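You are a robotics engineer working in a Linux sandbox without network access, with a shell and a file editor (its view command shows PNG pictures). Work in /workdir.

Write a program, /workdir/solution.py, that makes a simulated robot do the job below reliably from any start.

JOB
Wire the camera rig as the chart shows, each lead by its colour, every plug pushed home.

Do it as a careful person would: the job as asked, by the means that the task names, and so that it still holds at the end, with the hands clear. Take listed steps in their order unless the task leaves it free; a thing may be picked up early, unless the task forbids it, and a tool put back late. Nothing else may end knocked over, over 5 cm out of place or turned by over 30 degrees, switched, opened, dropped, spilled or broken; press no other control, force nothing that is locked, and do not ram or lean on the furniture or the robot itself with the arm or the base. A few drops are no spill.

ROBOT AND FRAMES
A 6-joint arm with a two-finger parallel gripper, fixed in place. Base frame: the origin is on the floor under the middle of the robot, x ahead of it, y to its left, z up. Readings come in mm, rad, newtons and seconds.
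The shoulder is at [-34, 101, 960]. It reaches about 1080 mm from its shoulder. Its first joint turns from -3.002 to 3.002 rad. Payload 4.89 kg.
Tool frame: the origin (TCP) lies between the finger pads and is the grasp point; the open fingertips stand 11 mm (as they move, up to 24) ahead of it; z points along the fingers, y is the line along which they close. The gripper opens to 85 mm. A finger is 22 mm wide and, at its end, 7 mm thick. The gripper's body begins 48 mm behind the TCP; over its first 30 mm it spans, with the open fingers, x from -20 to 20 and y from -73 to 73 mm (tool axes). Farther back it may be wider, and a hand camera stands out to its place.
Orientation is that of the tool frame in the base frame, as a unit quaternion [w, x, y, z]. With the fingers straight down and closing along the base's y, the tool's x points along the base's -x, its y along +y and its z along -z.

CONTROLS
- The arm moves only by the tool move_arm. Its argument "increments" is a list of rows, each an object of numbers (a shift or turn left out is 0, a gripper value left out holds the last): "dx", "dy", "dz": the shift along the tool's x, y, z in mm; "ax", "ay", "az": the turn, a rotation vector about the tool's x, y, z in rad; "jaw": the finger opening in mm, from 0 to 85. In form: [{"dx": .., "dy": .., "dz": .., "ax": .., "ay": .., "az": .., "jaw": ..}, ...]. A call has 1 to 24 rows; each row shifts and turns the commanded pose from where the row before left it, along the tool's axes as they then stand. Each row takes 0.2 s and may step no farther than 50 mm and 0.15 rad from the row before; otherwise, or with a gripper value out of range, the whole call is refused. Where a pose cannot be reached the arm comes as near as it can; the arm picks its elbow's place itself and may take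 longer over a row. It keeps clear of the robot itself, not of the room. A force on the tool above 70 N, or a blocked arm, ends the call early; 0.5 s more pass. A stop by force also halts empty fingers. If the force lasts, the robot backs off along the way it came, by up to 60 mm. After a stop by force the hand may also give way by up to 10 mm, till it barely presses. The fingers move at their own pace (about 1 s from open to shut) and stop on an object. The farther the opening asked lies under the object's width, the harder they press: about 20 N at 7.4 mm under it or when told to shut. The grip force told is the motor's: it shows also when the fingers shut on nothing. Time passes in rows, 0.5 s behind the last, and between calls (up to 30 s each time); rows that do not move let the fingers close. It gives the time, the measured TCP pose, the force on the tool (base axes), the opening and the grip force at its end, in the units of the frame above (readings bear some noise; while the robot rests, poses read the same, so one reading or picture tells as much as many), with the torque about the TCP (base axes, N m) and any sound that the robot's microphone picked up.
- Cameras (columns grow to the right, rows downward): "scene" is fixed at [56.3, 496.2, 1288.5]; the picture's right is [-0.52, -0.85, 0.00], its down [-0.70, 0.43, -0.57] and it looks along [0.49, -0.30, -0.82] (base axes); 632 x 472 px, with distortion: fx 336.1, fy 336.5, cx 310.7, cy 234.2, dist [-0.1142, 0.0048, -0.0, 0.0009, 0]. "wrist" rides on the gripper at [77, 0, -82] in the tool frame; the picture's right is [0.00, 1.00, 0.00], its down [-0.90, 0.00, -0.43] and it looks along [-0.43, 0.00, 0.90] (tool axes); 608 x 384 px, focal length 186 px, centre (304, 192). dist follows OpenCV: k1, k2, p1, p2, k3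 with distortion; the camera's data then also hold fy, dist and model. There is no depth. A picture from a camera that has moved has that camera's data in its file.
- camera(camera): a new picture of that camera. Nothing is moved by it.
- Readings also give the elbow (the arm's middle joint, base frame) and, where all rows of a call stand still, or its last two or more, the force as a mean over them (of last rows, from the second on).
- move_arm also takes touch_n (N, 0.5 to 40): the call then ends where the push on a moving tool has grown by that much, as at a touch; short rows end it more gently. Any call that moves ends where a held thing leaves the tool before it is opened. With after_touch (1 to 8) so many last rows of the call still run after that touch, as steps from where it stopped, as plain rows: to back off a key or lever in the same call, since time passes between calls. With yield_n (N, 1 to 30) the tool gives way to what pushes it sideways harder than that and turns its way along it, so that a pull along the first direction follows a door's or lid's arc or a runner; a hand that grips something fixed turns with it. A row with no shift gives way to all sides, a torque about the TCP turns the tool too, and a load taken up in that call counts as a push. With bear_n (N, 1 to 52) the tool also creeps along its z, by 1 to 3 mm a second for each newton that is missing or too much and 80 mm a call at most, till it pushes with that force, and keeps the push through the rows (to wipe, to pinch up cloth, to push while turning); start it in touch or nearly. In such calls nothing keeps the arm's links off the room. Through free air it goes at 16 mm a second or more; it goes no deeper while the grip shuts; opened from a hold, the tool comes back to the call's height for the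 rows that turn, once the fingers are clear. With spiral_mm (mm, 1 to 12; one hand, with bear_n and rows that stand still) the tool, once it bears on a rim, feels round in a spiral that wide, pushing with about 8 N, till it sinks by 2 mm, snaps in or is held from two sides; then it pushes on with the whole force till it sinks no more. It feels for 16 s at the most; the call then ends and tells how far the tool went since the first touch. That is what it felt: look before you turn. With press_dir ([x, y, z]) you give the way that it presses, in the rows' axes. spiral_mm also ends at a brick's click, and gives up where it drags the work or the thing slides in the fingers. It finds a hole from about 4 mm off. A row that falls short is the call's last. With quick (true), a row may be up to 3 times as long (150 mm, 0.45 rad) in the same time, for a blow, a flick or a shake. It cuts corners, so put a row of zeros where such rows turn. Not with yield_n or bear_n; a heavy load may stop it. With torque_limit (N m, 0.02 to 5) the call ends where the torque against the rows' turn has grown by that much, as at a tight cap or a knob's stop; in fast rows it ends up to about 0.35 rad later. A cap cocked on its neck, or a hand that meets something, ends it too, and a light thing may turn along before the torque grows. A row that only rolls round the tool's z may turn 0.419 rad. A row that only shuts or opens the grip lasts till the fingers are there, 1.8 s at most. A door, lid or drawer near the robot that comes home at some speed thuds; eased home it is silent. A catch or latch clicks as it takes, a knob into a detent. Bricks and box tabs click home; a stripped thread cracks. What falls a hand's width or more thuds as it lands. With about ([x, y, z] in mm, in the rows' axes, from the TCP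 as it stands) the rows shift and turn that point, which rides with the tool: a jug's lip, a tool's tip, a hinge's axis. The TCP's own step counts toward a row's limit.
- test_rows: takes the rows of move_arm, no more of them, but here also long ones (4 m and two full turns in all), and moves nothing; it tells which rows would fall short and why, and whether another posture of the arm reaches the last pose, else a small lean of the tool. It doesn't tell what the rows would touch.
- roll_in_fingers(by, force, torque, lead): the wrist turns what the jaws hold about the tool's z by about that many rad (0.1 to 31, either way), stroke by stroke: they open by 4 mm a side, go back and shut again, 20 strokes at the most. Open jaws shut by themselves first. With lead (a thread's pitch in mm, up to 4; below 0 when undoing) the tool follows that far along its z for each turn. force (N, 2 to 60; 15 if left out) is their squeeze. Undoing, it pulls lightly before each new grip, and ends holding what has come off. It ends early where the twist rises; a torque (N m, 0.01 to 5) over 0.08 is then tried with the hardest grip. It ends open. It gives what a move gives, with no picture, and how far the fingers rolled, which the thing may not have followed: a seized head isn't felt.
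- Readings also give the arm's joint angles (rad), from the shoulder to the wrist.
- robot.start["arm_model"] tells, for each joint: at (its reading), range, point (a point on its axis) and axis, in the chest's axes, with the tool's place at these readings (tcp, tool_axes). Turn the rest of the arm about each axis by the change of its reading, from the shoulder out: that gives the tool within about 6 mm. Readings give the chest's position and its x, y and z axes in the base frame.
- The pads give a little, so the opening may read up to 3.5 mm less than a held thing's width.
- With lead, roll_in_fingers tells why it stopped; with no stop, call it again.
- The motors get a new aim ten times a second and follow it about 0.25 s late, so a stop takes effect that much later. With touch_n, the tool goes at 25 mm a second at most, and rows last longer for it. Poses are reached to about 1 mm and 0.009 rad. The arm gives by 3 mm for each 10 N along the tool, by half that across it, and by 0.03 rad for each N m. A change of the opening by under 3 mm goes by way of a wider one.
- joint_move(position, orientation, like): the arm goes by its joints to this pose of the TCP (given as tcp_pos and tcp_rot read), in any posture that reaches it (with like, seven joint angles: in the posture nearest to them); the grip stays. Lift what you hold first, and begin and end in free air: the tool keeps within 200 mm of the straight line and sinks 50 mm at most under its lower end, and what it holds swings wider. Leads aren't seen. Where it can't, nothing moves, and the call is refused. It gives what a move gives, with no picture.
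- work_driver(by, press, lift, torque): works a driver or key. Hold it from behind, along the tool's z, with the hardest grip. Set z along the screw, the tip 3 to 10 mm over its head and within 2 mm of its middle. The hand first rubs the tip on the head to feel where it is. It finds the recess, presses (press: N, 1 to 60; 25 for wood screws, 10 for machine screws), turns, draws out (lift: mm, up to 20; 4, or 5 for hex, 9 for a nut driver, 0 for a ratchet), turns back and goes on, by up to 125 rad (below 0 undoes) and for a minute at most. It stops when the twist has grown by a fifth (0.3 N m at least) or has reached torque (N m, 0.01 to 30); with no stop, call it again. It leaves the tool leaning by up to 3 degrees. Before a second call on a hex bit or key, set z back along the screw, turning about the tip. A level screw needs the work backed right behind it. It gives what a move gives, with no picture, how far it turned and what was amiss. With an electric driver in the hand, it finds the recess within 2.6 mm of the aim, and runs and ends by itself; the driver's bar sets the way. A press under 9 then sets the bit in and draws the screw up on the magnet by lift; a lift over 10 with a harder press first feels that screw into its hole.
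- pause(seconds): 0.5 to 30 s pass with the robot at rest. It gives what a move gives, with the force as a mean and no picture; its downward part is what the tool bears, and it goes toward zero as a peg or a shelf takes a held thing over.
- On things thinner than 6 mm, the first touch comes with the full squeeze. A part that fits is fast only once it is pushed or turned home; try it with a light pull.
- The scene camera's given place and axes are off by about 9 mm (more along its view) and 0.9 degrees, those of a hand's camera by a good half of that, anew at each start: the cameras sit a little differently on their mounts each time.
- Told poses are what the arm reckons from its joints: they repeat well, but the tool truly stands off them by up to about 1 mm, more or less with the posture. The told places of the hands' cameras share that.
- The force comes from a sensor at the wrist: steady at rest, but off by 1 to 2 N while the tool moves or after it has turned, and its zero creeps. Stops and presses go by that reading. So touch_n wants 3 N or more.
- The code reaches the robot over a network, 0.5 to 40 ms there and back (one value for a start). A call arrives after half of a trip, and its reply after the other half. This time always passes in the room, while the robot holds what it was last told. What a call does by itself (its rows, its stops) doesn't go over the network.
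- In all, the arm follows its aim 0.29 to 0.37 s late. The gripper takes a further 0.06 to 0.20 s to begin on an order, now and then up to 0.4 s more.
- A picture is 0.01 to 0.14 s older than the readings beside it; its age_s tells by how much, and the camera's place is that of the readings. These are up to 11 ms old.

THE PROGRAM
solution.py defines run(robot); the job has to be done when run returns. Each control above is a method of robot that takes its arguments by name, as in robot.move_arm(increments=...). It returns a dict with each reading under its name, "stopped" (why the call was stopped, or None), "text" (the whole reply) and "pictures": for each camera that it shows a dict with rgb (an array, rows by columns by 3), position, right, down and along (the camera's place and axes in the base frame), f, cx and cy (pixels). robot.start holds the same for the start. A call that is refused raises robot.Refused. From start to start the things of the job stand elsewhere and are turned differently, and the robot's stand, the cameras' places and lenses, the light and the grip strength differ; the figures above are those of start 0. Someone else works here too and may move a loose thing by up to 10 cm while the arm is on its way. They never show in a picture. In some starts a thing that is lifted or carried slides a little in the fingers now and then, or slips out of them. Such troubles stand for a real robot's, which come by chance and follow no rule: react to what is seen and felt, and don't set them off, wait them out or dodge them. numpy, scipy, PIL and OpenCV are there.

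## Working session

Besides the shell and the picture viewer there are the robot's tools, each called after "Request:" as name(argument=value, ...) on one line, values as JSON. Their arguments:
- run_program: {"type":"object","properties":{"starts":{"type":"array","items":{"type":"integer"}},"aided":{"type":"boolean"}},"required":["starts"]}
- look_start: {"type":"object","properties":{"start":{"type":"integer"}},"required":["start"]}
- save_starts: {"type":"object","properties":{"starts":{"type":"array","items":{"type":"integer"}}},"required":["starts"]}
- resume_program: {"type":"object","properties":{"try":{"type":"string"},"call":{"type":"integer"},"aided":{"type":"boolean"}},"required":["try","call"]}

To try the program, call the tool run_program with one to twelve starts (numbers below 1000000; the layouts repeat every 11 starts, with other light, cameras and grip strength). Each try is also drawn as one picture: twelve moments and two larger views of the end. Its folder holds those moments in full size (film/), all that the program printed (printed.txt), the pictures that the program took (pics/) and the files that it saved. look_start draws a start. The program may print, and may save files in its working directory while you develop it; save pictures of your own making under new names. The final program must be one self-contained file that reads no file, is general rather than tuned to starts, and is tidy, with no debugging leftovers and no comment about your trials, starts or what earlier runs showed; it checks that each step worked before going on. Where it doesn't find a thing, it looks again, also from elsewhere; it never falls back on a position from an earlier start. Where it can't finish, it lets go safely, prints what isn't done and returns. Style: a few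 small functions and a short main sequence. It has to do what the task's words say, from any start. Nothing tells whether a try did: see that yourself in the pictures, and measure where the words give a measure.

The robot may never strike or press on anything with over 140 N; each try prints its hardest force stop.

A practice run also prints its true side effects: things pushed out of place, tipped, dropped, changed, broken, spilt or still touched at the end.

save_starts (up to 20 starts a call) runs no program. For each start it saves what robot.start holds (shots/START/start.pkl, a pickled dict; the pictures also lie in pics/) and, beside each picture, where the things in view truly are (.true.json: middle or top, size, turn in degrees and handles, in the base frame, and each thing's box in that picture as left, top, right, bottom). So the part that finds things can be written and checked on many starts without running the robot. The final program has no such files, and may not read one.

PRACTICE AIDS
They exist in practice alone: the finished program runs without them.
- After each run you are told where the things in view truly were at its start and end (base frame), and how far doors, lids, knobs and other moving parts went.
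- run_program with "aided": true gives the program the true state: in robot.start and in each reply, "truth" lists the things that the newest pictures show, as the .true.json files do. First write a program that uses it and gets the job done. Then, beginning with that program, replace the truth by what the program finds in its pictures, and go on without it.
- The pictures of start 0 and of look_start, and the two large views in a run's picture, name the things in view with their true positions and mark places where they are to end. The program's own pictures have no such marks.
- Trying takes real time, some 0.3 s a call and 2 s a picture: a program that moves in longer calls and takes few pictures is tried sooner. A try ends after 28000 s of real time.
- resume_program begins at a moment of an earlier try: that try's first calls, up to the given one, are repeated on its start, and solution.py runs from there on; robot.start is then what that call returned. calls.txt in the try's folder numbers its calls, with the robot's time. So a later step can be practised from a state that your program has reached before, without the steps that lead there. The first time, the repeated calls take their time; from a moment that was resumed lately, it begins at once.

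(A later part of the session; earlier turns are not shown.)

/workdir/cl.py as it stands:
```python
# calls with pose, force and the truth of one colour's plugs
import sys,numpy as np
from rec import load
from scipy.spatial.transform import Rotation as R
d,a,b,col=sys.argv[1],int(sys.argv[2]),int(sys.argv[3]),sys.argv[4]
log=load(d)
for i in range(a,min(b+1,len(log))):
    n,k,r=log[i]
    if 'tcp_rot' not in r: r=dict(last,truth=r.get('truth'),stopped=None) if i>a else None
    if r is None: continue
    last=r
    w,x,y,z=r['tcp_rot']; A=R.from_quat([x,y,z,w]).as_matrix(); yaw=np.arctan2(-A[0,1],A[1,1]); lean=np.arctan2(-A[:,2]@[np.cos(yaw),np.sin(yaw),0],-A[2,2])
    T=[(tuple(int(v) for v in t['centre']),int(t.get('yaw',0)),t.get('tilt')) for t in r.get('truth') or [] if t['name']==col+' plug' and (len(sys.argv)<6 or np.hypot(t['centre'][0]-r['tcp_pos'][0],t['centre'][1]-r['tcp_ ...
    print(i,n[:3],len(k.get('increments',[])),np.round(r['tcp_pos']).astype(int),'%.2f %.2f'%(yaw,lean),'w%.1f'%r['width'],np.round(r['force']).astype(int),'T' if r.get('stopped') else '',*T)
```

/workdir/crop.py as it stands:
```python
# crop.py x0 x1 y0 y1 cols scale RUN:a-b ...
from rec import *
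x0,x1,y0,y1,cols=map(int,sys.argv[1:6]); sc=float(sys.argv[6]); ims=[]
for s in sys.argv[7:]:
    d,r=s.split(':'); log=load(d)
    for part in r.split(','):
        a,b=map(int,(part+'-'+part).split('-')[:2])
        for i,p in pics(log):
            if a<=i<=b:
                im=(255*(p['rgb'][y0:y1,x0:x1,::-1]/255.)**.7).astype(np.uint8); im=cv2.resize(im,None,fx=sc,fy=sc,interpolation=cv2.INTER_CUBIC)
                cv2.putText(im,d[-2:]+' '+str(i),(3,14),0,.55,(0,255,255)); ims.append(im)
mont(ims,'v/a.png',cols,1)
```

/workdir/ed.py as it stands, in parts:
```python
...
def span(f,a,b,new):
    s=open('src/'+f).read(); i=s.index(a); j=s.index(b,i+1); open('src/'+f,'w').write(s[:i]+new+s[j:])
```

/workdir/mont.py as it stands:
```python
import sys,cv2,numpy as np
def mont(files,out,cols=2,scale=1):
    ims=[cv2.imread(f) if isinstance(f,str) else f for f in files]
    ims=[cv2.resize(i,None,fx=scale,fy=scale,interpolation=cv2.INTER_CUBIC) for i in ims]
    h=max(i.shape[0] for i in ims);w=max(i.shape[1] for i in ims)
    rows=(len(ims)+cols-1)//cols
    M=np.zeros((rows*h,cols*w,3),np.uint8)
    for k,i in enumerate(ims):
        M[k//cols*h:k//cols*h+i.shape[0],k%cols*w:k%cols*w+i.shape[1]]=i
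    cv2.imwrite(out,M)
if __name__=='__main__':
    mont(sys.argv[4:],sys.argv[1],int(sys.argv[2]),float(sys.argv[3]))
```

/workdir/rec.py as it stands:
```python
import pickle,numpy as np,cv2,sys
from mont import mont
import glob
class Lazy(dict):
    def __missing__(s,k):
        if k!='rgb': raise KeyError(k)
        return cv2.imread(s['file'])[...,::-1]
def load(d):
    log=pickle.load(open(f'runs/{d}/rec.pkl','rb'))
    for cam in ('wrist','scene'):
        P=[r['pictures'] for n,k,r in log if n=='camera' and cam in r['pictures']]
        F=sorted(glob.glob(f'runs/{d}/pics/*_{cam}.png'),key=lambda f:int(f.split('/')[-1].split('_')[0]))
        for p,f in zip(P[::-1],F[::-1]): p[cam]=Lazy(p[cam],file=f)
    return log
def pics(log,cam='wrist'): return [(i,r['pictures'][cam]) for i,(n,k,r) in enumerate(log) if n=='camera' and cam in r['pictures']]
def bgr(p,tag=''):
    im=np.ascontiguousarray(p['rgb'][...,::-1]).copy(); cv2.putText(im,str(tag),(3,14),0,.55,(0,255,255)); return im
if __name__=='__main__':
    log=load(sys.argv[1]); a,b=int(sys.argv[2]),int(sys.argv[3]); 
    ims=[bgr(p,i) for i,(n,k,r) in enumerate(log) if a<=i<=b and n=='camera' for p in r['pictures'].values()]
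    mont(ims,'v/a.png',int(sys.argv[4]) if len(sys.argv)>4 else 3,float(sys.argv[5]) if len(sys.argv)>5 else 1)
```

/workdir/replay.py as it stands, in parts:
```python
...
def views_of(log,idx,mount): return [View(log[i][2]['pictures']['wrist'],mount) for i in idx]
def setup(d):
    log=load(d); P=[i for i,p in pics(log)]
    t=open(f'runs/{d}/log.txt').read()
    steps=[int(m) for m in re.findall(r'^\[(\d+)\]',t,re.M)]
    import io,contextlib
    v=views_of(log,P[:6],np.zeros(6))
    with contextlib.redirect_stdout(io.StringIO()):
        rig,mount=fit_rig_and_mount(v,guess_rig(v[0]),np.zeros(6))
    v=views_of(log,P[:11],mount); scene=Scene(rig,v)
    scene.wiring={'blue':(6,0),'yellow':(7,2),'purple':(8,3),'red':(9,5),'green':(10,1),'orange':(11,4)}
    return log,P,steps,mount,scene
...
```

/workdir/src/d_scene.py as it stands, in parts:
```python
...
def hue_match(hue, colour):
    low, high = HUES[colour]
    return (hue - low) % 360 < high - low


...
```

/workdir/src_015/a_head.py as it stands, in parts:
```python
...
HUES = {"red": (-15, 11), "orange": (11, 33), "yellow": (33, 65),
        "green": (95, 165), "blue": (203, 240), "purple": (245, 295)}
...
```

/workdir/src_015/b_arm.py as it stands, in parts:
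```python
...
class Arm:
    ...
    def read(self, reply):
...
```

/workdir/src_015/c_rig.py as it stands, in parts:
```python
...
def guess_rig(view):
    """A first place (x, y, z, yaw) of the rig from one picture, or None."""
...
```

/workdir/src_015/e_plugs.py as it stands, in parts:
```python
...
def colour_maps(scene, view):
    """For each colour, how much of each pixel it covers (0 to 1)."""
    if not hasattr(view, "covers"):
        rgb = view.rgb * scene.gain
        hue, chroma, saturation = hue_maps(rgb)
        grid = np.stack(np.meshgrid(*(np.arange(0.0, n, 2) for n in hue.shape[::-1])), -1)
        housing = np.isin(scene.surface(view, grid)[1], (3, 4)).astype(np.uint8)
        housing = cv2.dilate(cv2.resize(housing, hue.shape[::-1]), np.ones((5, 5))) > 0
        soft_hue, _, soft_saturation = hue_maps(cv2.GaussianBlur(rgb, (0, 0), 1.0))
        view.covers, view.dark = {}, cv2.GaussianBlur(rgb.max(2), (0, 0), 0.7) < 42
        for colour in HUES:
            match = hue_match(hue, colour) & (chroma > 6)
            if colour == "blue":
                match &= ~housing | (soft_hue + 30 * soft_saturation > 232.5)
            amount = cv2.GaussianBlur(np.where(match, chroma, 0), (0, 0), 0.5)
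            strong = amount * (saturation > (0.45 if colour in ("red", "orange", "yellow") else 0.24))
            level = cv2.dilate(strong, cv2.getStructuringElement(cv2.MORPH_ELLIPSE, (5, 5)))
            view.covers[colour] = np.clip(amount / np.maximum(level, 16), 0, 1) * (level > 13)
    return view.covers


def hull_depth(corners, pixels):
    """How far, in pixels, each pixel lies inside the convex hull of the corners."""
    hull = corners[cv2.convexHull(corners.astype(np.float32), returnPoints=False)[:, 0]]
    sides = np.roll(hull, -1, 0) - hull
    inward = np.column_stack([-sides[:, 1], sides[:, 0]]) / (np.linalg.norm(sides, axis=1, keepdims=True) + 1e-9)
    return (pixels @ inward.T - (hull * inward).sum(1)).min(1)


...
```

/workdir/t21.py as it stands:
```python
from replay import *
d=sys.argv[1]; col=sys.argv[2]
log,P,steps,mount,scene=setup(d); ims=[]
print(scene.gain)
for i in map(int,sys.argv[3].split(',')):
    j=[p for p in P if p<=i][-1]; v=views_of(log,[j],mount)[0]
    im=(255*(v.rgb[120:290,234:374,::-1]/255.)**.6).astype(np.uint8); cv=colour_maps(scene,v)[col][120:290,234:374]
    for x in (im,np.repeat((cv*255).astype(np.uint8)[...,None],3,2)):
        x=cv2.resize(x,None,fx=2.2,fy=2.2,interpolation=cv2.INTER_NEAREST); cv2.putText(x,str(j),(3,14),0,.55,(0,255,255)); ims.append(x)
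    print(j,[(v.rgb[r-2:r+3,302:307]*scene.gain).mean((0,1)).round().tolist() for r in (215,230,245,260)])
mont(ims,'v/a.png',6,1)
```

```bash
cd /workdir && python3 lg.py 019_start26 | cut -c1-220 | head -30; python3 lg.py 019_start29 | cut -c1-220| head -40; python3 lg.py 019_start36 | cut -c1-250
```

```text
== 019_start26
36 n0 re(722,-68,747,179,0,-2) >726,-48,162,L0.8 T t0.7 in9y2.0OK10.3
82 n1 re(714,474,747,87,2,-5) >702,468,70,L0.8 a(6,1) t1.6 in5y0.8OK10.3
126 n2 gr(745,428,753,-118,-2,1) c0.07/0.23 >702,432,-84,L0.8 T T |no grip [0.2 0.3 7.4 0. 0. ] 18.8
151 n2 pu(577,606,746,175,1,-2) >594,624,141,L1.05 a(4,1) t1.8 in8y-0.4OK14.6
197 n3 pu(703,492,747,100,1,-4) >690,468,83,L0.8 a(3,1) sq? t1.7 in3y0.4OK14.9
240 n4 ye(573,-191,746,-151,1,4) L1.05 sq? t1.1 in7y0.0OK14.7
280 n5 ye(725,548,750,97,18,-4) c0.02/0.08 >642,456,97,L0.8 T a(3,2) sq? t2.3 in2y0.0OK14.9
323 n6 bl(623,-134,746,164,1,-2) L1.05 sq? t2.6 in6y-1.6OK9.7
364 n7 bl(669,568,748,121,6,-6) c0.16/0.13 c0.21/0.15 |shift False
379 n7 |start over blue |[382] HEARD pop sq? t5.0 in6y-1.6OK9.7
413 n7 bl(695,562,748,115,5,-5) c0.02/0.02 L0.8 t2.1 in0y0.0OK10.5
449 n8 or(640,516,747,176,0,-2) >594,504,176,L0.8 t0.5 in11y-2.0OK15.1
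495 n9 or(635,-226,747,-102,2,2) L0.92 t1.2 in4y0.0OK14.6
531 n10 |start over green |cable [789. 458.4 742.8] [789.3 457.4 744.3] 34.764534846369756 T |cable width 2.6 [ 0.8 0.8 -3.8]
555 n10 gr(636,584,747,-176,1,-4) >618,588,150,L0.92 sq? t1.7 in10y1.6OK10.0
603 n11 gr(665,-128,748,-103,11,7) >666,-156,-103,L0.8 a(-6,-0)f0.13 |no grip [ 0.5 -0.1 -0.6 0. -0. ] 13.9
633 n11 gr(669,-147,748,-102,8,7) >666,-156,-102,L0.8 T a(-7,1)f0.20 |no grip [ 0.3 0. -0.3 0. -0. ] 13.9
663 n11 gr(668,-148,748,-101,8,7) >666,-156,-101,L0.8 T a(-6,-1)f0.13 |no grip [ 0.1 -0. -0.4 0. -0. ] 13.9
693 n11 |start over green |[696] HEARD pop sq? t3.8 in10y1.6OK10.6
727 n11 gr(746,-102,746,-88,1,-0) >750,-108,-105,L0.92 a(-2,-0)f0.20 |no grip [-1.1 -0.5 -0.2 0. 0. ] 13.9
757 n11 gr(751,-104,746,-99,3,6) L0.8 a(0,-0)f0.40 |no grip [ 0. -0.6 -0.3 0. -0. ] 13.9 >738,-144,-99,L0.8 T a(-28,-0)f0.00 |no grip [ 0.5 -0.6 -0.2 0. -0. ] 0.0
795 n11 |start over green |[798] HEARD pop sq? t5.1 in10y1.6OK10.6
829 n11 gr(641,-84,752,-118,19,21) >618,-96,-101,L0.8 a(-1,-2) T a(-4,1)f0.33 |no grip [-0.2 -0.1 0.4 0. 0. ] 13.9
859 n11 gr(622,-89,751,-118,16,15) >618,-96,-101,L0.8 a(-2,-1) T a(-12,0)f0.00 |no grip [-0.2 0.3 -0.2 -0. -0. ] 13.9
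889 n11 gr(623,-82,750,-121,16,15) >630,-96,-139,L0.8 a(-1,-1) T a(-10,-1)f0.60 |no grip [-0.7 0.1 0.2 0. -0. ] 13.9
919 n11 gr(638,-86,749,-127,14,12) >642,-84,-145,L0.92 T a(-18,-0)f0.67 |no grip [-0.6 0. -0.3 0. 0. ] 13.9
949 n11 gr(658,-68,753,-130,22,21) >690,-108,-130,L0.92 T a(-14,-1)f0.20 |no grip [-0. 0.4 -0.3 -0. 0. ] 13.9
981 n11 gr(699,-94,746,-113,2,6) >714,-108,-114,L0.92 a(0,-0)f0.67 |no grip [ 0.3 -0.9 0. 0. 0. ] 13.9
1004 n11 gr(699,-94,746,-112,2,8) >714,-108,-113,L0.92 a(-5,0)f0.20 |no grip [-0.1 0.4 0.5 0. 0. ] 13.9
== 019_start29
36 n0 re(661,-55,748,-179,1,2) c0.01/0.06 L0.8 t-0.4 in9y-2.0OK10.8
74 n1 re(781,-127,747,-70,0,3) L0.92 sq? t0.2 in5y0.0OK10.1
110 n2 gr(715,528,747,175,2,-8) c0.00/0.05 >680,563,141,L0.8 a(-3,2) t0.5 in10y1.6OK10.2
160 n3 gr(718,-86,748,-115,1,5) >692,-109,-115,L0.8 a(-2,-0) t1.2 in1y-1.6OK10.5
204 n4 or(614,507,748,180,0,2) >608,527,162,L0.8 a(2,0) t0.6 in11y0.4OK15.4
251 n5 or(685,-240,751,-122,18,4) c0.00/0.05 >704,-145,-122,L1.05 T a(5,-1) t0.5 in4y0.0OK14.6
294 n6 ye(638,-226,747,175,0,2) L1.05 t1.1 in7y2.0OK15.1
333 n7 ye(677,524,748,111,1,-2) L0.8 t0.9 in2y0.0OK14.7
369 n8 bl(648,-48,750,-120,16,-24)f0.60 >692,-85,-137,L0.8 a(10,0)f0.47
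388 n8 pu(557,659,747,-159,0,2) >584,563,167,L0.8 a(7,2) t-0.1 in8y2.4OK14.9
433 n9 pu(700,490,748,90,2,-5) >704,491,107,L0.8 a(9,2) a(2,2) sq? t1.1 in3y0.0OK14.7
480 n10 bl(611,-92,747,-125,1,0) c0.18/0.14 |shift False
495 n10 bl(629,-109,748,-107,1,6) c0.11/0.09 >656,-157,-108,L0.8 T T |no grip [-0. -0.3 9.2 0. 0. ] 18.9
520 n10 bl(673,9,758,79,-10,-16)f0.13
535 n10 |start over blue
546 n10 bl(645,-56,747,-121,16,-22)f0.60 >692,-85,-138,L0.8 a(9,0)f0.47
565 n10 bl(683,26,751,74,6,20)f0.33
580 n10 bl(703,80,763,75,-10,8)f0.07
595 n10 bl(696,58,762,74,-1,14)f0.27
610 n10 bl(644,-59,748,-122,14,-22)f0.47
626 n10 |start over blue
637 n10 bl(694,49,754,68,4,18)f0.27
652 n10 bl(612,-92,748,-126,1,-4) c0.27/0.25 |shift False
667 n10 bl(700,69,763,69,-22,14)f0.13
682 n10 bl(629,-109,748,-107,1,7) c0.17/0.17 |shift False
697 n10 bl(673,9,758,-123,-3,19)f0.20
712 n10 |start over blue
723 n10 |start over blue |cable [637.2 -87.4 743.4] [635.8 -86.8 748.4] 42.02462681610905 T |cable width 0.0 [0.4 0.1 6.9]
745 n10 bl(687,30,750,-104,22,-18)f0.27
760 n10 bl(694,49,755,67,2,16)f0.20
775 n10 bl(643,-59,748,-122,13,-28)f0.40
791 n10 |start over blue
802 n10 bl(612,-93,748,-126,1,-4) c0.29/0.26 |shift False
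817 n10 bl(629,-108,748,-107,1,8) c0.17/0.17 |shift False
832 n10 bl(703,79,761,73,-8,8)f0.20
847 n10 bl(677,11,748,70,6,17)f0.33
862 n10 |start over blue
873 n10 |start over blue
884 n10 bl(695,57,761,74,-8,-21)f0.20
== 019_start36
36 n0 re(622,-164,747,-154,1,2) L0.8 t-0.4 in9y-2.0OK10.1
74 n1 re(811,-238,747,-64,1,10) L0.8 t1.2 in5y0.0OK10.2
110 n2 pu(763,486,746,146,2,-6) >751,469,129,L0.92 a(4,1) SHORT SHORT SHORT t0.3 in8y-0.4OK14.7
161 n3 pu(820,358,747,114,5,-3) c0.00/0.06 >799,397,113,L0.92 a(2,1) sq? t0.8 in3y0.0FAIL d12.2 s9.7 in3y0.0FAIL d9.8 s1.1 sq? t-1.9 in3y0.0FAIL d12.5 s12.1 in3y0.0FAIL d10.1 s1.7 sq? t-3.9 in3y0.0OK11.6
230 n4 ye(641,-334,747,-174,1,1) L1.05 t0.5 in7y0.0OK14.6
270 n5 ye(785,420,747,111,1,-3) L0.8 sq? t1.1 in2y0.0OK14.1
306 n6 bl(616,-220,747,-160,1,-0) L1.05 sq? t0.5 in6y-1.6OK9.8
347 n7 bl(778,417,747,109,2,-1) >775,421,109,L0.8 t0.9 in0y-1.6OK10.0
391 n8 gr(604,217,747,-176,1,-3) >643,433,167,L0.8 T a(3,0) sq? t0.3 in10y1.6OK10.1
439 n9 gr(809,-210,746,-86,3,7) >775,-215,-87,L0.8 sq? t1.1 in1y-1.6OK9.8
484 n10 or(690,374,751,-103,-4,-0) c0.15/0.30 c0.22/0.40 |shift False
499 n10 |start over orange |cable [730.8 426.6 742.6] [731. 426.5 743.2] 37.51630499979228 T |cable width 3.2 [ 0. -0.3 -3.1]
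525 n10 or(670,-301,749,172,13,1) >667,-299,172,L0.8 T t-1.0 in11y0.4FAIL d8.7 s4.9 in11y0.4OK11.7
575 n11 or(782,-297,747,-113,1,3) L0.8 t0.7 in4y0.0FAIL d12.6 s4.9 in4y0.0FAIL d11.1 s2.0 |mishap the plug has left the fingers
616 n11 |start over orange |[619] HEARD pop t-0.1 in11y0.4OK15.3
649 n11 or(711,-238,747,-108,1,2) L0.8 t0.9 in4y0.0FAIL d12.2 s11.7 in4y0.0FAIL d9.7 s0.6 t-1.3 in4y0.0OK14.7
698 n12 |All six leads are connected.
```

```bash
cd /workdir && python3 t21.py 019_start26 green 612,619,649,1001; cat lib.py
```

```text
[1.07 1.08 1.12]
612 [[23.0, 39.0, 26.0], [11.0, 23.0, 12.0], [21.0, 33.0, 22.0], [99.0, 105.0, 102.0]]
619 [[65.0, 64.0, 65.0], [7.0, 14.0, 7.0], [6.0, 13.0, 7.0], [27.0, 34.0, 27.0]]
649 [[69.0, 68.0, 69.0], [7.0, 14.0, 7.0], [6.0, 13.0, 6.0], [35.0, 42.0, 35.0]]
1001 [[120.0, 118.0, 118.0], [112.0, 111.0, 111.0], [117.0, 113.0, 108.0], [119.0, 115.0, 110.0]]
import glob
from rec import *
for f in sorted(glob.glob('src/[a-z]_*.py')): exec(compile(open(f).read(),f,'exec'))
np.set_printoptions(suppress=True,linewidth=170,precision=2)
def draw(view,plugs,tag='',k=1,box=None):
    im=cv2.resize(np.clip(view.rgb[...,::-1],0,255).astype(np.uint8),None,fx=k,fy=k,interpolation=cv2.INTER_CUBIC)
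    P=lambda u:((u+.5)*k*8-4).astype(np.int32)
    for p in plugs:
        u=view.pixels(p.points(BODY_CORNERS)); h=cv2.convexHull(P(u))
        cv2.polylines(im,[h],True,(255,255,255),1,cv2.LINE_AA,3)
        cv2.polylines(im,[P(view.pixels(p.points([[13,0,0],[13+PIN_LENGTH[p.colour],0,0]])))],False,(255,255,0),1,cv2.LINE_AA,3)
    if box is not None:
        u,v=(view.pixels(box[0])*k).astype(int); r=box[1]*k
        im=cv2.copyMakeBorder(im,r,r,r,r,0)[max(v,0):max(v,0)+2*r,max(u,0):max(u,0)+2*r].copy()
        if im.size==0: im=np.zeros((8,8,3),np.uint8)
    cv2.putText(im,str(tag),(3,14),0,.5,(0,255,255))
    return im
```

View /workdir/v/a.png

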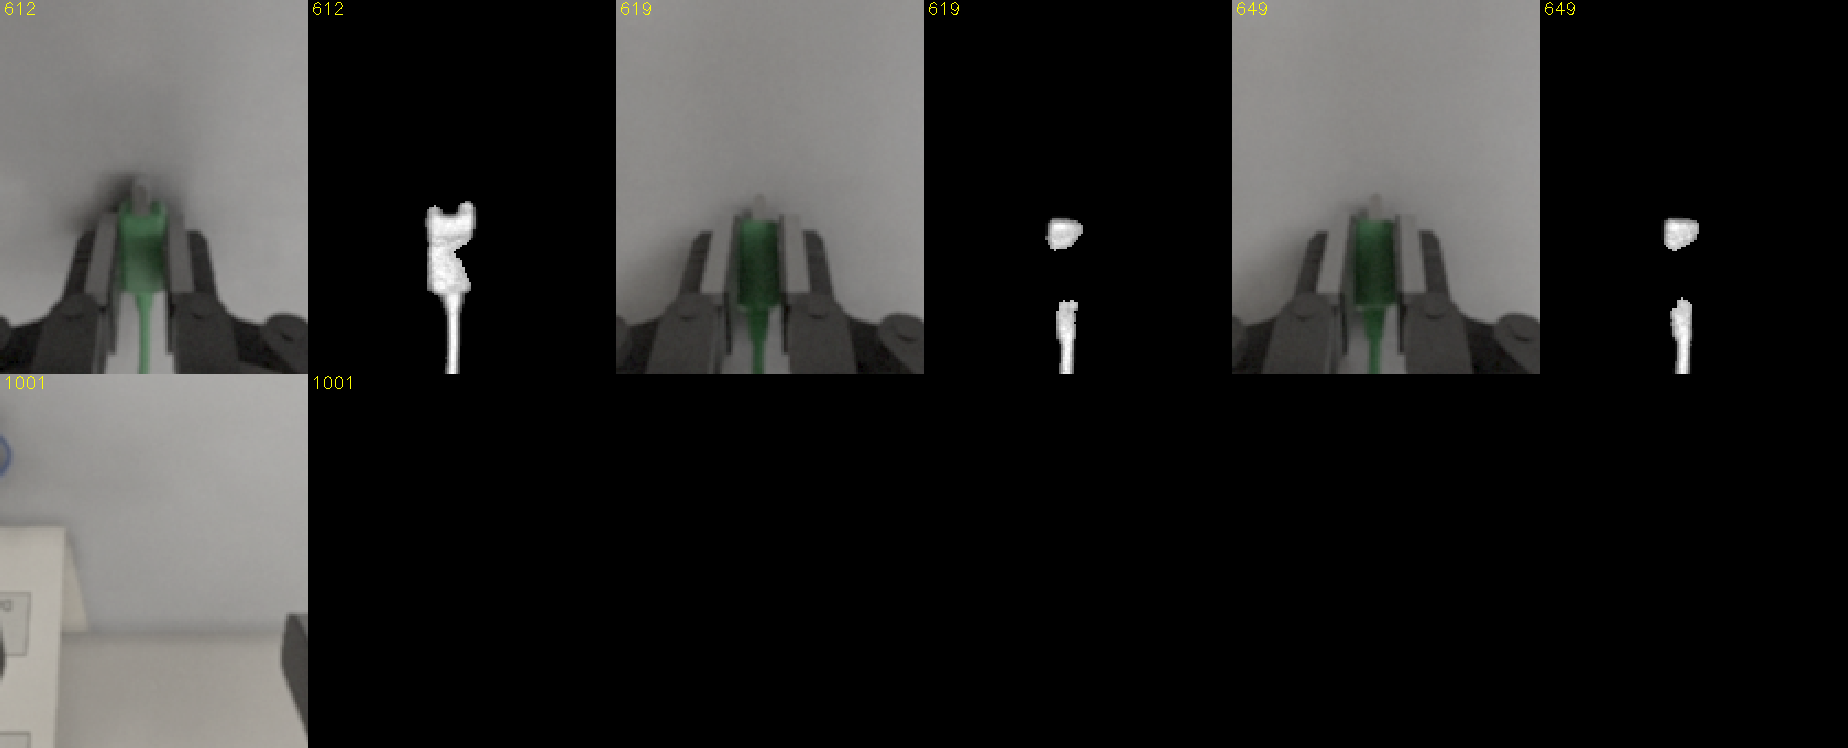

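```bash
cd /workdir && cp -r src src_019 && cat ed.py rec.py && cat > t22.py <<'E'
from replay import *
import glob,os
rows=[]
for d in sorted(glob.glob('runs/01[459]_start*')):
    d=os.path.basename(d)
    try: log,P,steps,mount,scene=setup(d)
    except Exception as e: print(d,e); continue
    for j in P:
        n,k,r=log[j-1]
        if n=='move_arm' and k['increments']==[{'jaw':0.0}] and 12.5<r['width']<21:
            v=views_of(log,[j],mount)[0]
            c=(v.rgb[222:246,300:308]*scene.gain).reshape(-1,3)
            m=np.median(c,0)
            rows.append((np.ptp(m),d,j,m.round().tolist()))
rows.sort()
for r in rows[:40]: print(r)
print(len(rows))
import pickle; pickle.dump(rows,open('grips.pkl','wb'))
E
python3 t22.py
```

```text
def sub(f,a,b,n=1):
    s=open('src/'+f).read(); assert s.count(a)==n,(f,a,s.count(a)); open('src/'+f,'w').write(s.replace(a,b))
def span(f,a,b,new):
    s=open('src/'+f).read(); i=s.index(a); j=s.index(b,i+1); open('src/'+f,'w').write(s[:i]+new+s[j:])
import pickle,numpy as np,cv2,sys
from mont import mont
import glob
class Lazy(dict):
    def __missing__(s,k):
        if k!='rgb': raise KeyError(k)
        return cv2.imread(s['file'])[...,::-1]
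def load(d):
    log=pickle.load(open(f'runs/{d}/rec.pkl','rb'))
    for cam in ('wrist','scene'):
        P=[r['pictures'] for n,k,r in log if n=='camera' and cam in r['pictures']]
        F=sorted(glob.glob(f'runs/{d}/pics/*_{cam}.png'),key=lambda f:int(f.split('/')[-1].split('_')[0]))
        for p,f in zip(P[::-1],F[::-1]): p[cam]=Lazy(p[cam],file=f)
    return log
def pics(log,cam='wrist'): return [(i,r['pictures'][cam]) for i,(n,k,r) in enumerate(log) if n=='camera' and cam in r['pictures']]
def bgr(p,tag=''):
    im=np.ascontiguousarray(p['rgb'][...,::-1]).copy(); cv2.putText(im,str(tag),(3,14),0,.55,(0,255,255)); return im
if __name__=='__main__':
    log=load(sys.argv[1]); a,b=int(sys.argv[2]),int(sys.argv[3]); 
    ims=[bgr(p,i) for i,(n,k,r) in enumerate(log) if a<=i<=b and n=='camera' for p in r['pictures'].values()]
    mont(ims,'v/a.png',int(sys.argv[4]) if len(sys.argv)>4 else 3,float(sys.argv[5]) if len(sys.argv)>5 else 1)
014_start21 zero-dimensional arrays cannot be concatenated
019_start30 zero-dimensional arrays cannot be concatenated
019_start32 zero-dimensional arrays cannot be concatenated
019_start35 zero-dimensional arrays cannot be concatenated
(np.float32(0.35383606), '014_start13', 596, [84.0, 83.0, 83.0])
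(np.float32(0.51844025), '014_start13', 112, [77.0, 77.0, 77.0])
(np.float32(0.51844025), '014_start13', 751, [77.0, 77.0, 77.0])
(np.float32(0.5513611), '014_start13', 194, [76.0, 76.0, 76.0])
(np.float32(0.5513611), '014_start13', 646, [76.0, 76.0, 76.0])
(np.float32(0.63404465), '019_start26', 1358, [43.0, 42.0, 42.0])
(np.float32(0.90934753), '014_start13', 435, [111.0, 110.0, 110.0])
(np.float32(1.1662407), '014_start13', 534, [64.0, 64.0, 63.0])
(np.float32(1.16856), '014_start13', 137, [62.0, 63.0, 62.0])
(np.float32(1.1703262), '019_start26', 1388, [43.0, 42.0, 42.0])
(np.float32(1.1820488), '019_start26', 1441, [40.0, 39.0, 39.0])
(np.float32(1.1884384), '019_start26', 935, [62.0, 63.0, 62.0])
(np.float32(1.2251358), '014_start13', 80, [47.0, 47.0, 46.0])
(np.float32(1.271492), '014_start13', 654, [97.0, 96.0, 96.0])
(np.float32(1.271492), '014_start13', 662, [97.0, 96.0, 96.0])
(np.float32(1.5019379), '014_start13', 608, [89.0, 87.0, 87.0])
(np.float32(1.7653122), '014_start13', 369, [79.0, 77.0, 77.0])
(np.float32(1.7835197), '019_start26', 1471, [39.0, 38.0, 37.0])
(np.float32(1.8311539), '014_start13', 289, [76.0, 74.0, 74.0])
(np.float32(1.9786606), '014_start13', 361, [66.0, 65.0, 64.0])
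(np.float32(2.0273972), '014_start13', 604, [110.0, 109.0, 108.0])
(np.float32(2.0843773), '014_start13', 236, [62.0, 61.0, 60.0])
(np.float32(2.1387253), '014_start19', 789, [61.0, 61.0, 63.0])
(np.float32(2.2388306), '014_start13', 759, [102.0, 101.0, 100.0])
(np.float32(2.2740707), '014_start13', 658, [101.0, 100.0, 99.0])
(np.float32(2.309311), '014_start13', 45, [100.0, 98.0, 97.0])
(np.float32(2.309311), '014_start13', 612, [100.0, 99.0, 97.0])
(np.float32(2.4502716), '014_start13', 297, [95.0, 93.0, 92.0])
(np.float32(2.520752), '014_start13', 202, [92.0, 91.0, 90.0])
(np.float32(2.520752), '014_start13', 720, [92.0, 91.0, 90.0])
(np.float32(2.661705), '014_start13', 500, [87.0, 86.0, 85.0])
(np.float32(2.6829681), '014_start13', 244, [92.0, 90.0, 90.0])
(np.float32(3.1198196), '014_start13', 546, [71.0, 69.0, 68.0])
(np.float32(3.1550522), '014_start13', 542, [70.0, 68.0, 67.0])
(np.float32(3.1550522), '014_start13', 551, [70.0, 68.0, 67.0])
(np.float32(3.1902924), '014_start13', 163, [69.0, 67.0, 65.0])
(np.float32(3.2960129), '014_start13', 329, [65.0, 64.0, 62.0])
(np.float32(4.4684677), '014_start19', 928, [63.0, 64.0, 68.0])
(np.float32(4.4724045), '014_start13', 402, [69.0, 67.0, 64.0])
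(np.float32(4.5076447), '014_start13', 468, [67.0, 65.0, 63.0])
434
```

```bash
cd /workdir && for d in runs/019_* runs/014_start13; do python3 - $d <<'E'
import sys,pickle,glob
d=sys.argv[1]; log=pickle.load(open(d+'/rec.pkl','rb'))
F=sorted(glob.glob(d+'/pics/*_wrist.png'),key=lambda f:int(f.split('/')[-1].split('_')[0]))
print(d,sum(n=='camera' for n,k,r in log),len(F),F[0][-14:],F[1][-14:],F[-1][-14:])
E
done; df -h /workdir | tail -1; du -sh runs
```

```text
runs/019_start23 178 179 /000_wrist.png /002_wrist.png /589_wrist.png
runs/019_start26 722 723 /000_wrist.png /002_wrist.png 2325_wrist.png
runs/019_start29 548 549 /000_wrist.png /002_wrist.png 1400_wrist.png
runs/019_start30 234 235 /000_wrist.png /002_wrist.png /774_wrist.png
runs/019_start32 220 221 /000_wrist.png /002_wrist.png /750_wrist.png
runs/019_start35 192 193 /000_wrist.png /002_wrist.png /630_wrist.png
runs/019_start36 216 217 /000_wrist.png /002_wrist.png /755_wrist.png
runs/014_start13 252 253 /000_wrist.png /002_wrist.png /841_wrist.png
/dev/vda        252G  7.2G   74G   9% /
5.6G	runs
```

```bash
cd /workdir && python3 - <<'E'
s=open('replay.py').read()
s=s.replace("""    v=views_of(log,P[:6],np.zeros(6))
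""","""    o=0
    while guess_rig(views_of(log,P[o:o+1],np.zeros(6))[0]) is None: o+=1
    v=views_of(log,P[o:o+6],np.zeros(6))
""").replace("P[:11]","P[o:o+11]")
open('replay.py','w').write(s)
E
python3 - <<'E'
import sys; sys.path.insert(0,'/workdir')
import os; os.chdir('/workdir')
from ed import *
span('e_plugs.py','        view.covers, view.dark =','def hull_depth','''        brightness = cv2.GaussianBlur(rgb.max(2), (0, 0), 0.7)
        view.covers, view.dark, faint = {}, brightness < 42, np.clip(0.42 * brightness, 5, 16)
        for colour in HUES:
            match = hue_match(hue, colour) & (chroma > 0.4 * faint)
            if colour == "blue":
                match &= ~housing | (soft_hue + 30 * soft_saturation > 232.5)
            amount = cv2.GaussianBlur(np.where(match, chroma, 0), (0, 0), 0.5)
            strong = amount * (saturation > (0.45 if colour in ("red", "orange", "yellow") else 0.24))
            level = cv2.dilate(strong, cv2.getStructuringElement(cv2.MORPH_ELLIPSE, (5, 5)))
            view.covers[colour] = np.clip(amount / np.maximum(level, faint), 0, 1) * (level > 0.8 * faint)
    return view.covers


''')
E
cat > t23.py <<'E'
from replay import *
import glob,os
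rows=[]
for d in sorted(glob.glob('runs/01[459]_start*')):
    d=os.path.basename(d)
    log,P,steps,mount,scene=setup(d); R=[]
    for j in P:
        n,k,r=log[j-1]
        if n=='move_arm' and k['increments']==[{'jaw':0.0}] and 12.5<r['width']<21:
            v=views_of(log,[j],mount)[0]
            m=np.median((v.rgb[222:240,300:308]*scene.gain).reshape(-1,3),0)
            if np.ptp(m)/m.max()>.2: R.append((m.max(),j,v))
    R.sort(key=lambda r:r[0])
    for m,j,v in R[:1]:
        cv=colour_maps(scene,v); al=np.zeros(v.rgb.shape)
        for c,b in zip(HUES,[(0,0,255),(0,140,255),(0,255,255),(0,255,0),(255,80,0),(255,0,200)]): al+=cv[c][...,None]*b
        im=(255*(v.rgb[...,::-1]/255.)**.6)
        x=np.hstack([a[170:384,214:394] for a in (im,al.clip(0,255))]).astype(np.uint8).copy(); cv2.putText(x,d[-2:]+' %d %d'%(j,m),(3,14),0,.55,(0,255,255)); rows.append(x)
mont(rows,'v/a.png',5,1)
E
python3 t23.py
```

```text
(no output)
```

View /workdir/v/a.png

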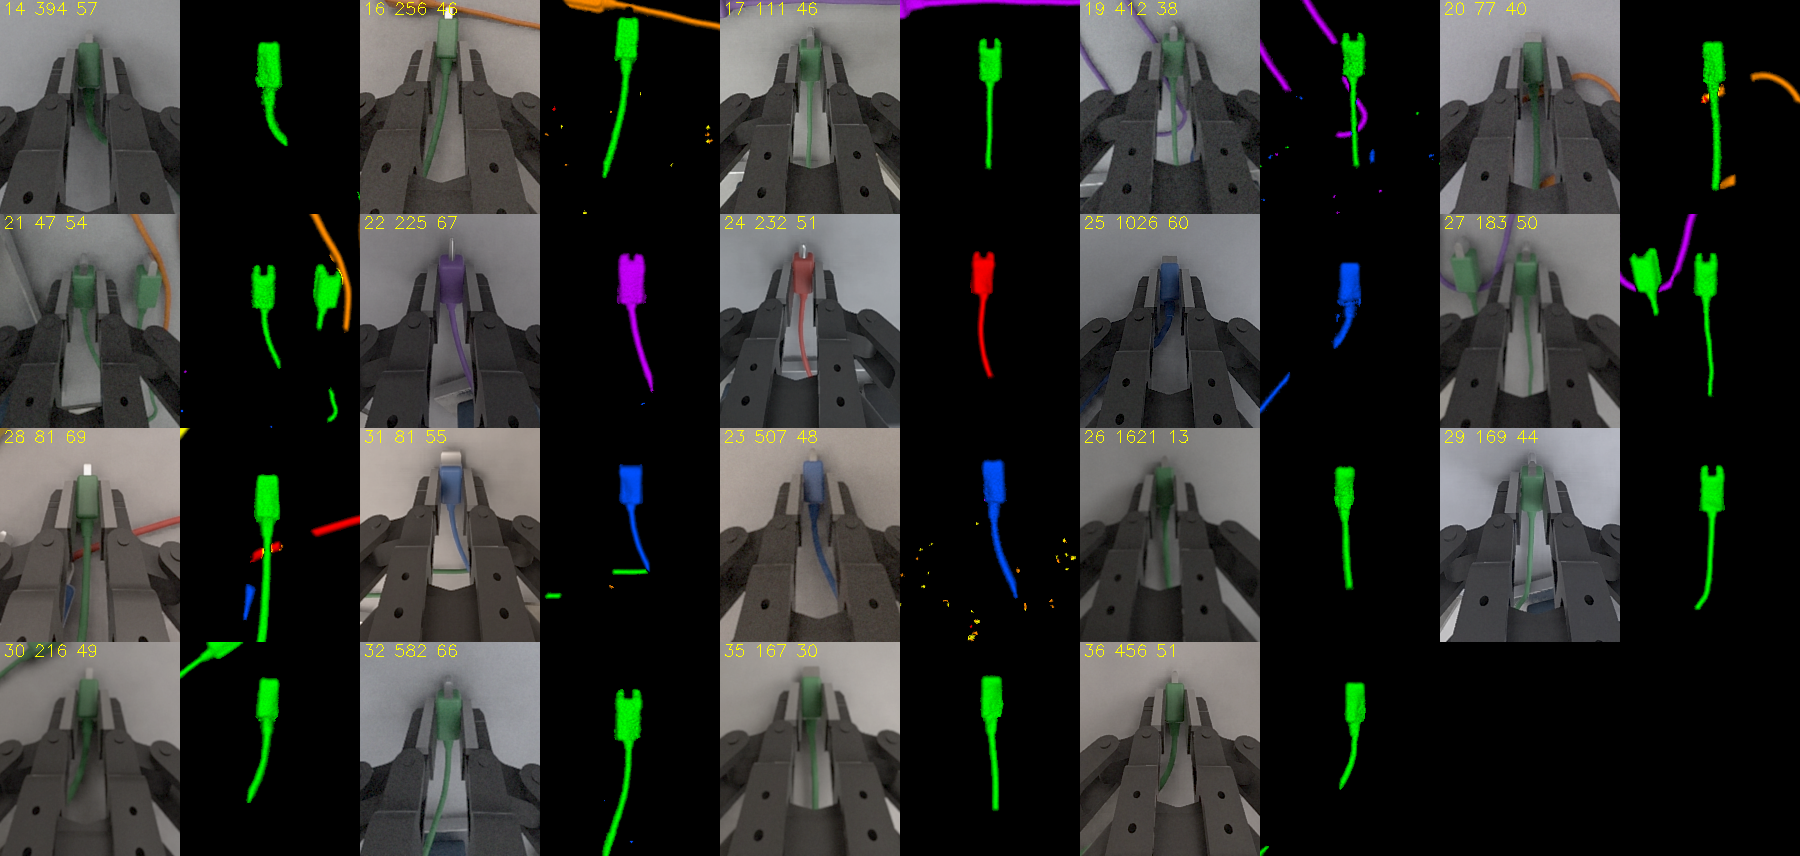

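```bash
cd /workdir && python3 replay.py 019_start29:0:11
```

```text
(no output)
```

View /workdir/v/a.png

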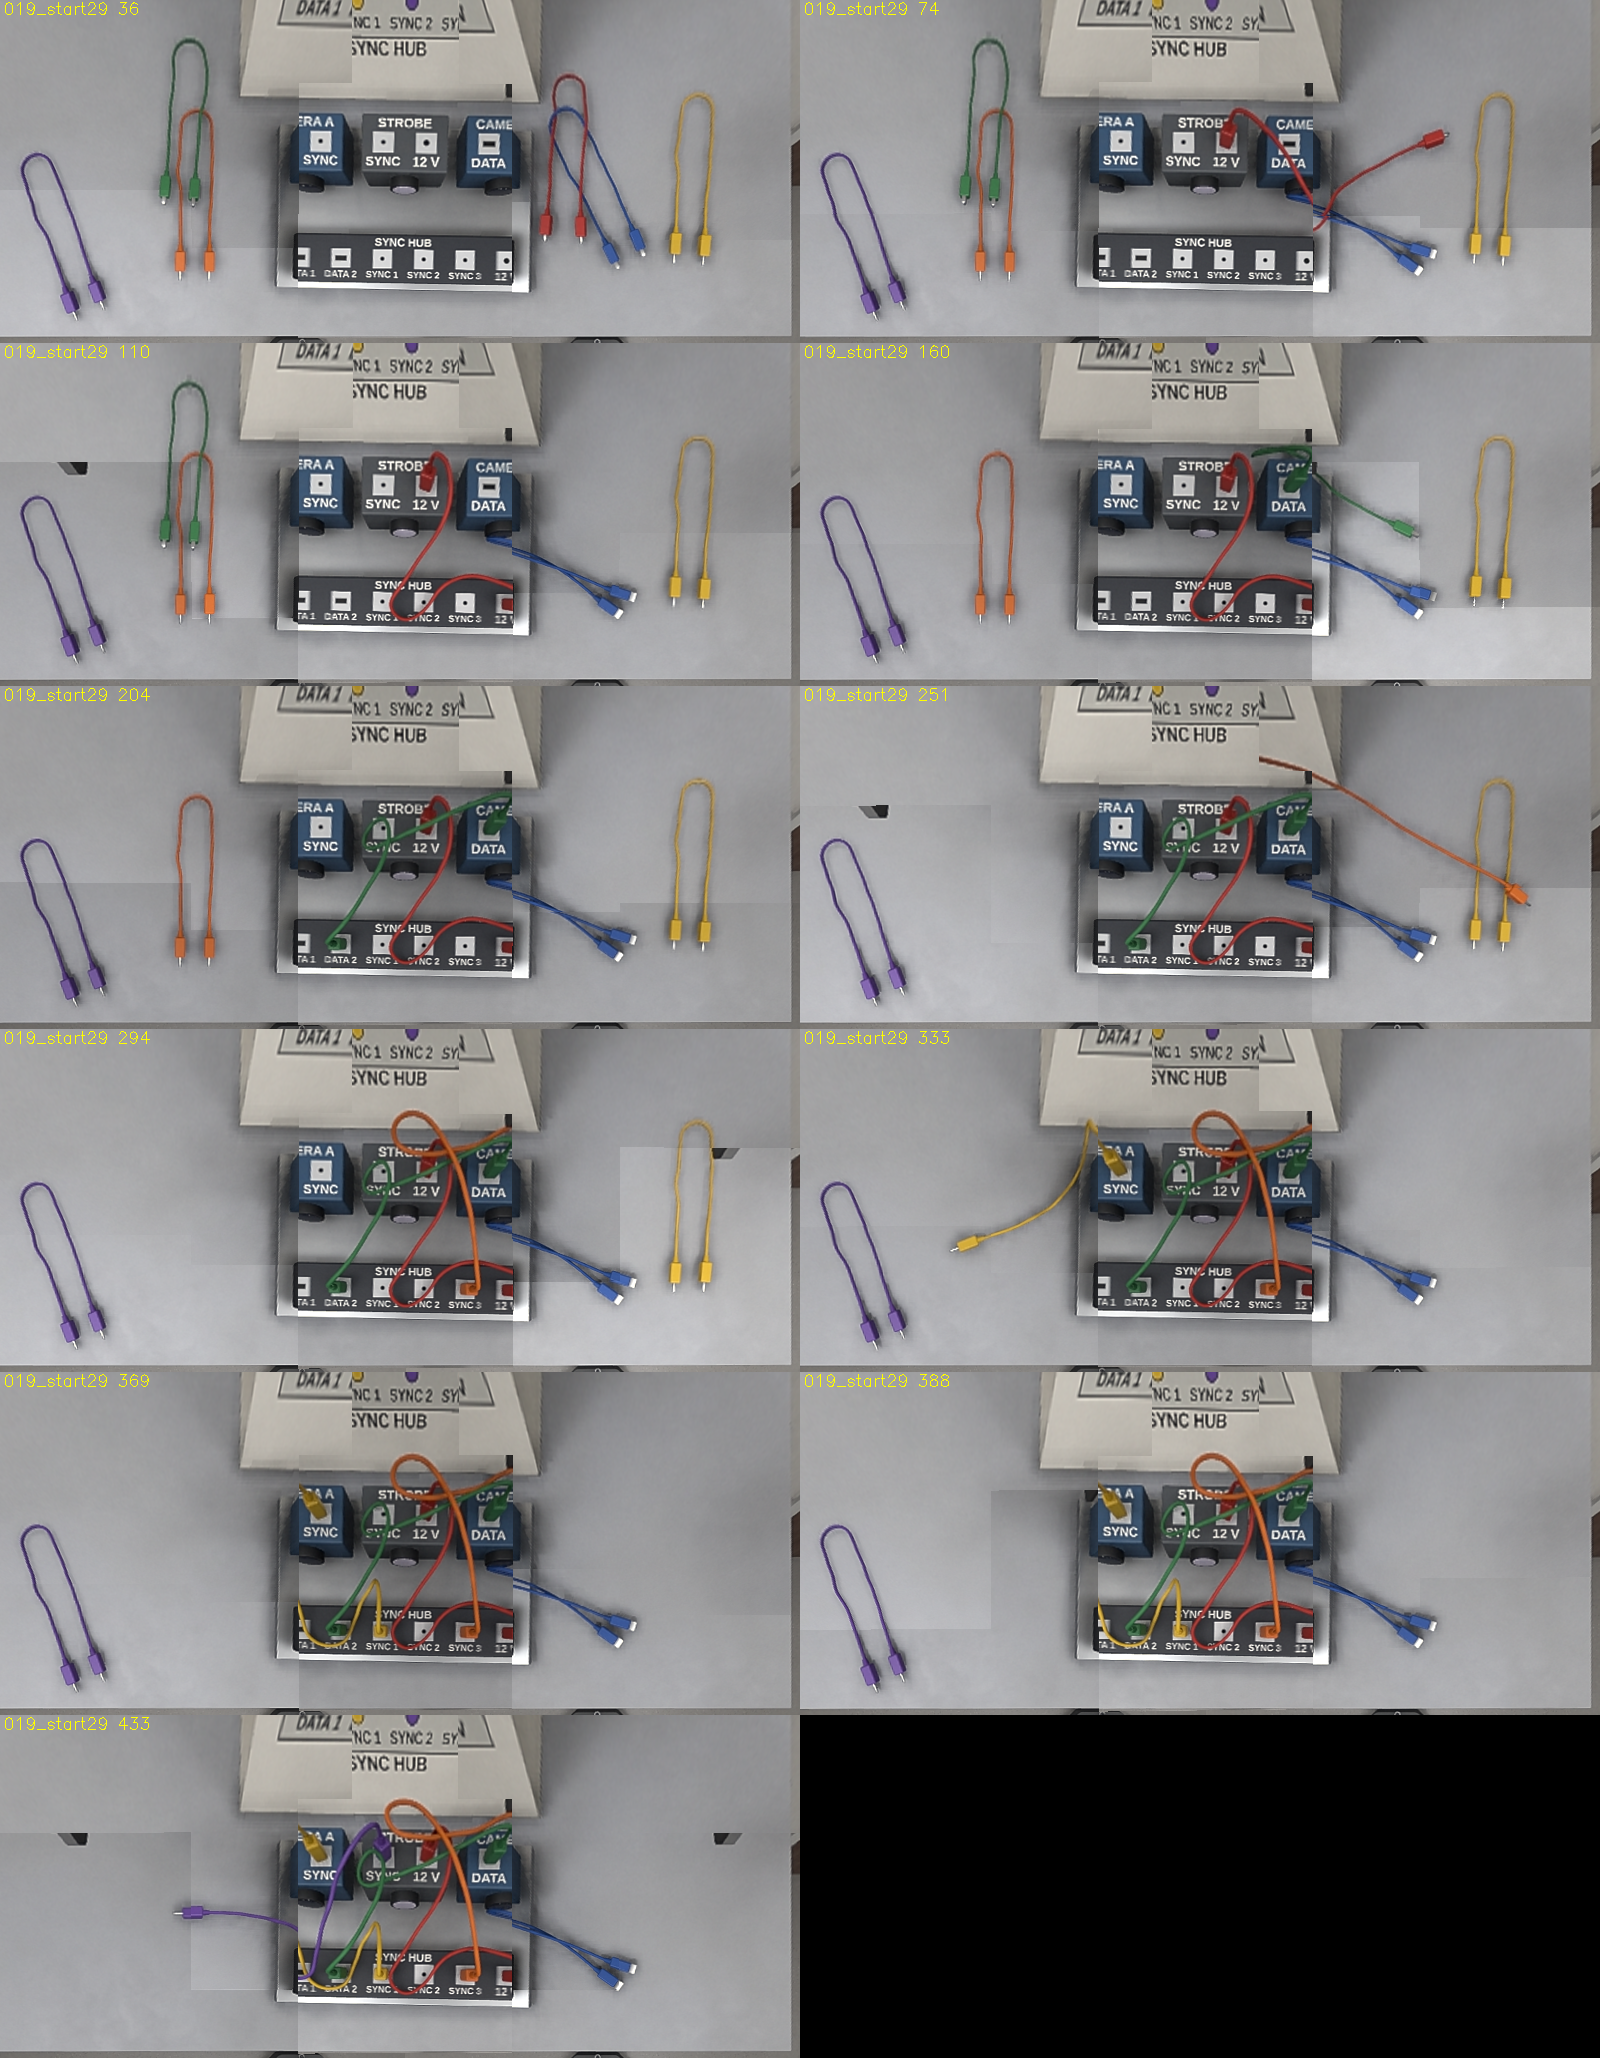

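```bash
cd /workdir && python3 cl.py 019_start36 186 222 purple 90; python3 crop.py 154 454 60 330 4 1.5 019_start36:186-230,290-300,590-612,665-692
```

```text
186 mov 13 [693  51 832] -0.00 -0.64 w14.1 [ 1 -1  0]  ((711, 52, 811), -90, 0)
187 mov 2 [678  52 832] 0.00 -0.64 w14.1 [1 0 0]  ((697, 52, 811), -90, 0)
188 mov 3 [679  52 818] 0.00 -0.68 w14.1 [0 0 2] T ((698, 52, 798), -90, 2)
189 mov 1 [679  52 818] 0.00 -0.69 w17.9 [0 0 0]  ((699, 52, 799), -90, 0)
190 mov 1 [679  52 822] 0.00 -0.69 w17.9 [0 0 0]  ((699, 52, 799), -90, 0)
191 mov 1 [679  52 822] 0.00 -0.69 w14.1 [0 0 0]  ((699, 52, 799), -90, 0)
192 mov 3 [680  52 821] -0.05 -0.68 w14.1 [-9  2  8]  ((700, 51, 799), -93, 3)
193 mov 7 [682  51 892] -0.00 -0.66 w14.1 [0 0 0]  ((700, 51, 869), -90, 4)
194 mov 5 [678  52 866] -0.00 -0.66 w14.1 [1 0 0]  ((697, 51, 843), -90, 4)
195 cam 0 [678  52 866] -0.00 -0.66 w14.1 [1 0 0]  ((697, 51, 843), -90, 4)
196 mov 2 [694  51 845] -0.00 -0.66 w14.1 [0 0 0]  ((712, 51, 823), -90, 4)
197 mov 6 [692  51 832] -0.00 -0.66 w14.1 [0 0 4]  ((711, 51, 809), -90, 4)
198 mov 1 [692  51 832] -0.00 -0.66 w14.1 [1 0 3]  ((711, 51, 809), -90, 4)
199 mov 13 [693  52 833] -0.00 -0.65 w14.1 [0 0 0]  ((712, 51, 810), -90, 4)
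200 mov 2 [678  52 833] -0.00 -0.65 w14.1 [ 1  0 -1]  ((697, 52, 810), -90, 4)
201 mov 3 [680  52 819] -0.00 -0.69 w14.1 [1 0 1] T ((699, 52, 797), -90, 2)
202 mov 1 [680  52 819] -0.00 -0.69 w17.9 [0 0 0]  ((699, 52, 798), -89, 2)
203 mov 1 [680  52 824] -0.00 -0.70 w17.9 [ 0  0 -1]  ((699, 52, 798), -89, 2)
204 mov 1 [680  52 824] -0.00 -0.70 w14.1 [ 0  0 -1]  ((699, 52, 798), -91, 2)
205 mov 3 [680  52 822] -0.03 -0.72 w14.1 [ 5 -1  4]  ((700, 52, 799), -92, 3)
206 mov 7 [676  52 894] -0.02 -0.65 w14.1 [ 0  0 -1]  ((695, 52, 869), -91, 4)
207 mov 6 [680  51 870] -0.02 -0.65 w14.1 [0 0 0]  ((698, 51, 845), -91, 4)
208 cam 0 [680  51 870] -0.02 -0.65 w14.1 [0 0 0]  ((698, 51, 845), -91, 4)
209 mov 2 [693  52 850] -0.02 -0.65 w14.1 [-1  0 -1]  ((712, 51, 826), -91, 4)
210 mov 6 [694  50 834] -0.02 -0.66 w14.1 [0 0 2]  ((712, 50, 809), -91, 4)
211 mov 1 [694  50 835] -0.02 -0.65 w14.1 [0 1 0]  ((712, 50, 810), -91, 4)
212 mov 13 [692  51 835] -0.02 -0.65 w14.1 [0 0 0]  ((711, 51, 811), -91, 4)
213 mov 2 [679  52 835] -0.02 -0.65 w14.1 [1 0 0]  ((697, 52, 811), -91, 4)
214 mov 3 [679  52 822] -0.02 -0.70 w14.1 [-1  0  3] T ((699, 52, 799), -91, 1)
215 cam 0 [679  52 822] -0.02 -0.70 w14.1 [-1  0  3]  ((699, 52, 799), -91, 1)
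216 mov 1 [679  52 822] -0.02 -0.70 w22.7 [0 0 0]  ((699, 52, 799), -91, 1)
217 mov 5 [663  53 894] -0.02 -0.69 w22.7 [0 0 0]  ((699, 52, 799), -91, 1)
218 cam 0 [663  53 894] -0.02 -0.69 w22.7 [0 0 0]  ((699, 52, 799), -91, 1)
219 mov 11 [ 772 -224  969] -0.00 0.16 w22.7 [-2  0  1] 
220 mov 2 [ 773 -224  970] -0.00 0.15 w85.1 [-2  0  1] 
221 cam 0 [ 773 -224  970] -0.00 0.15 w85.1 [-2  0  1] 
222 mov 5 [ 772 -224  970] -0.00 -0.34 w85.1 [0 0 0] 
```

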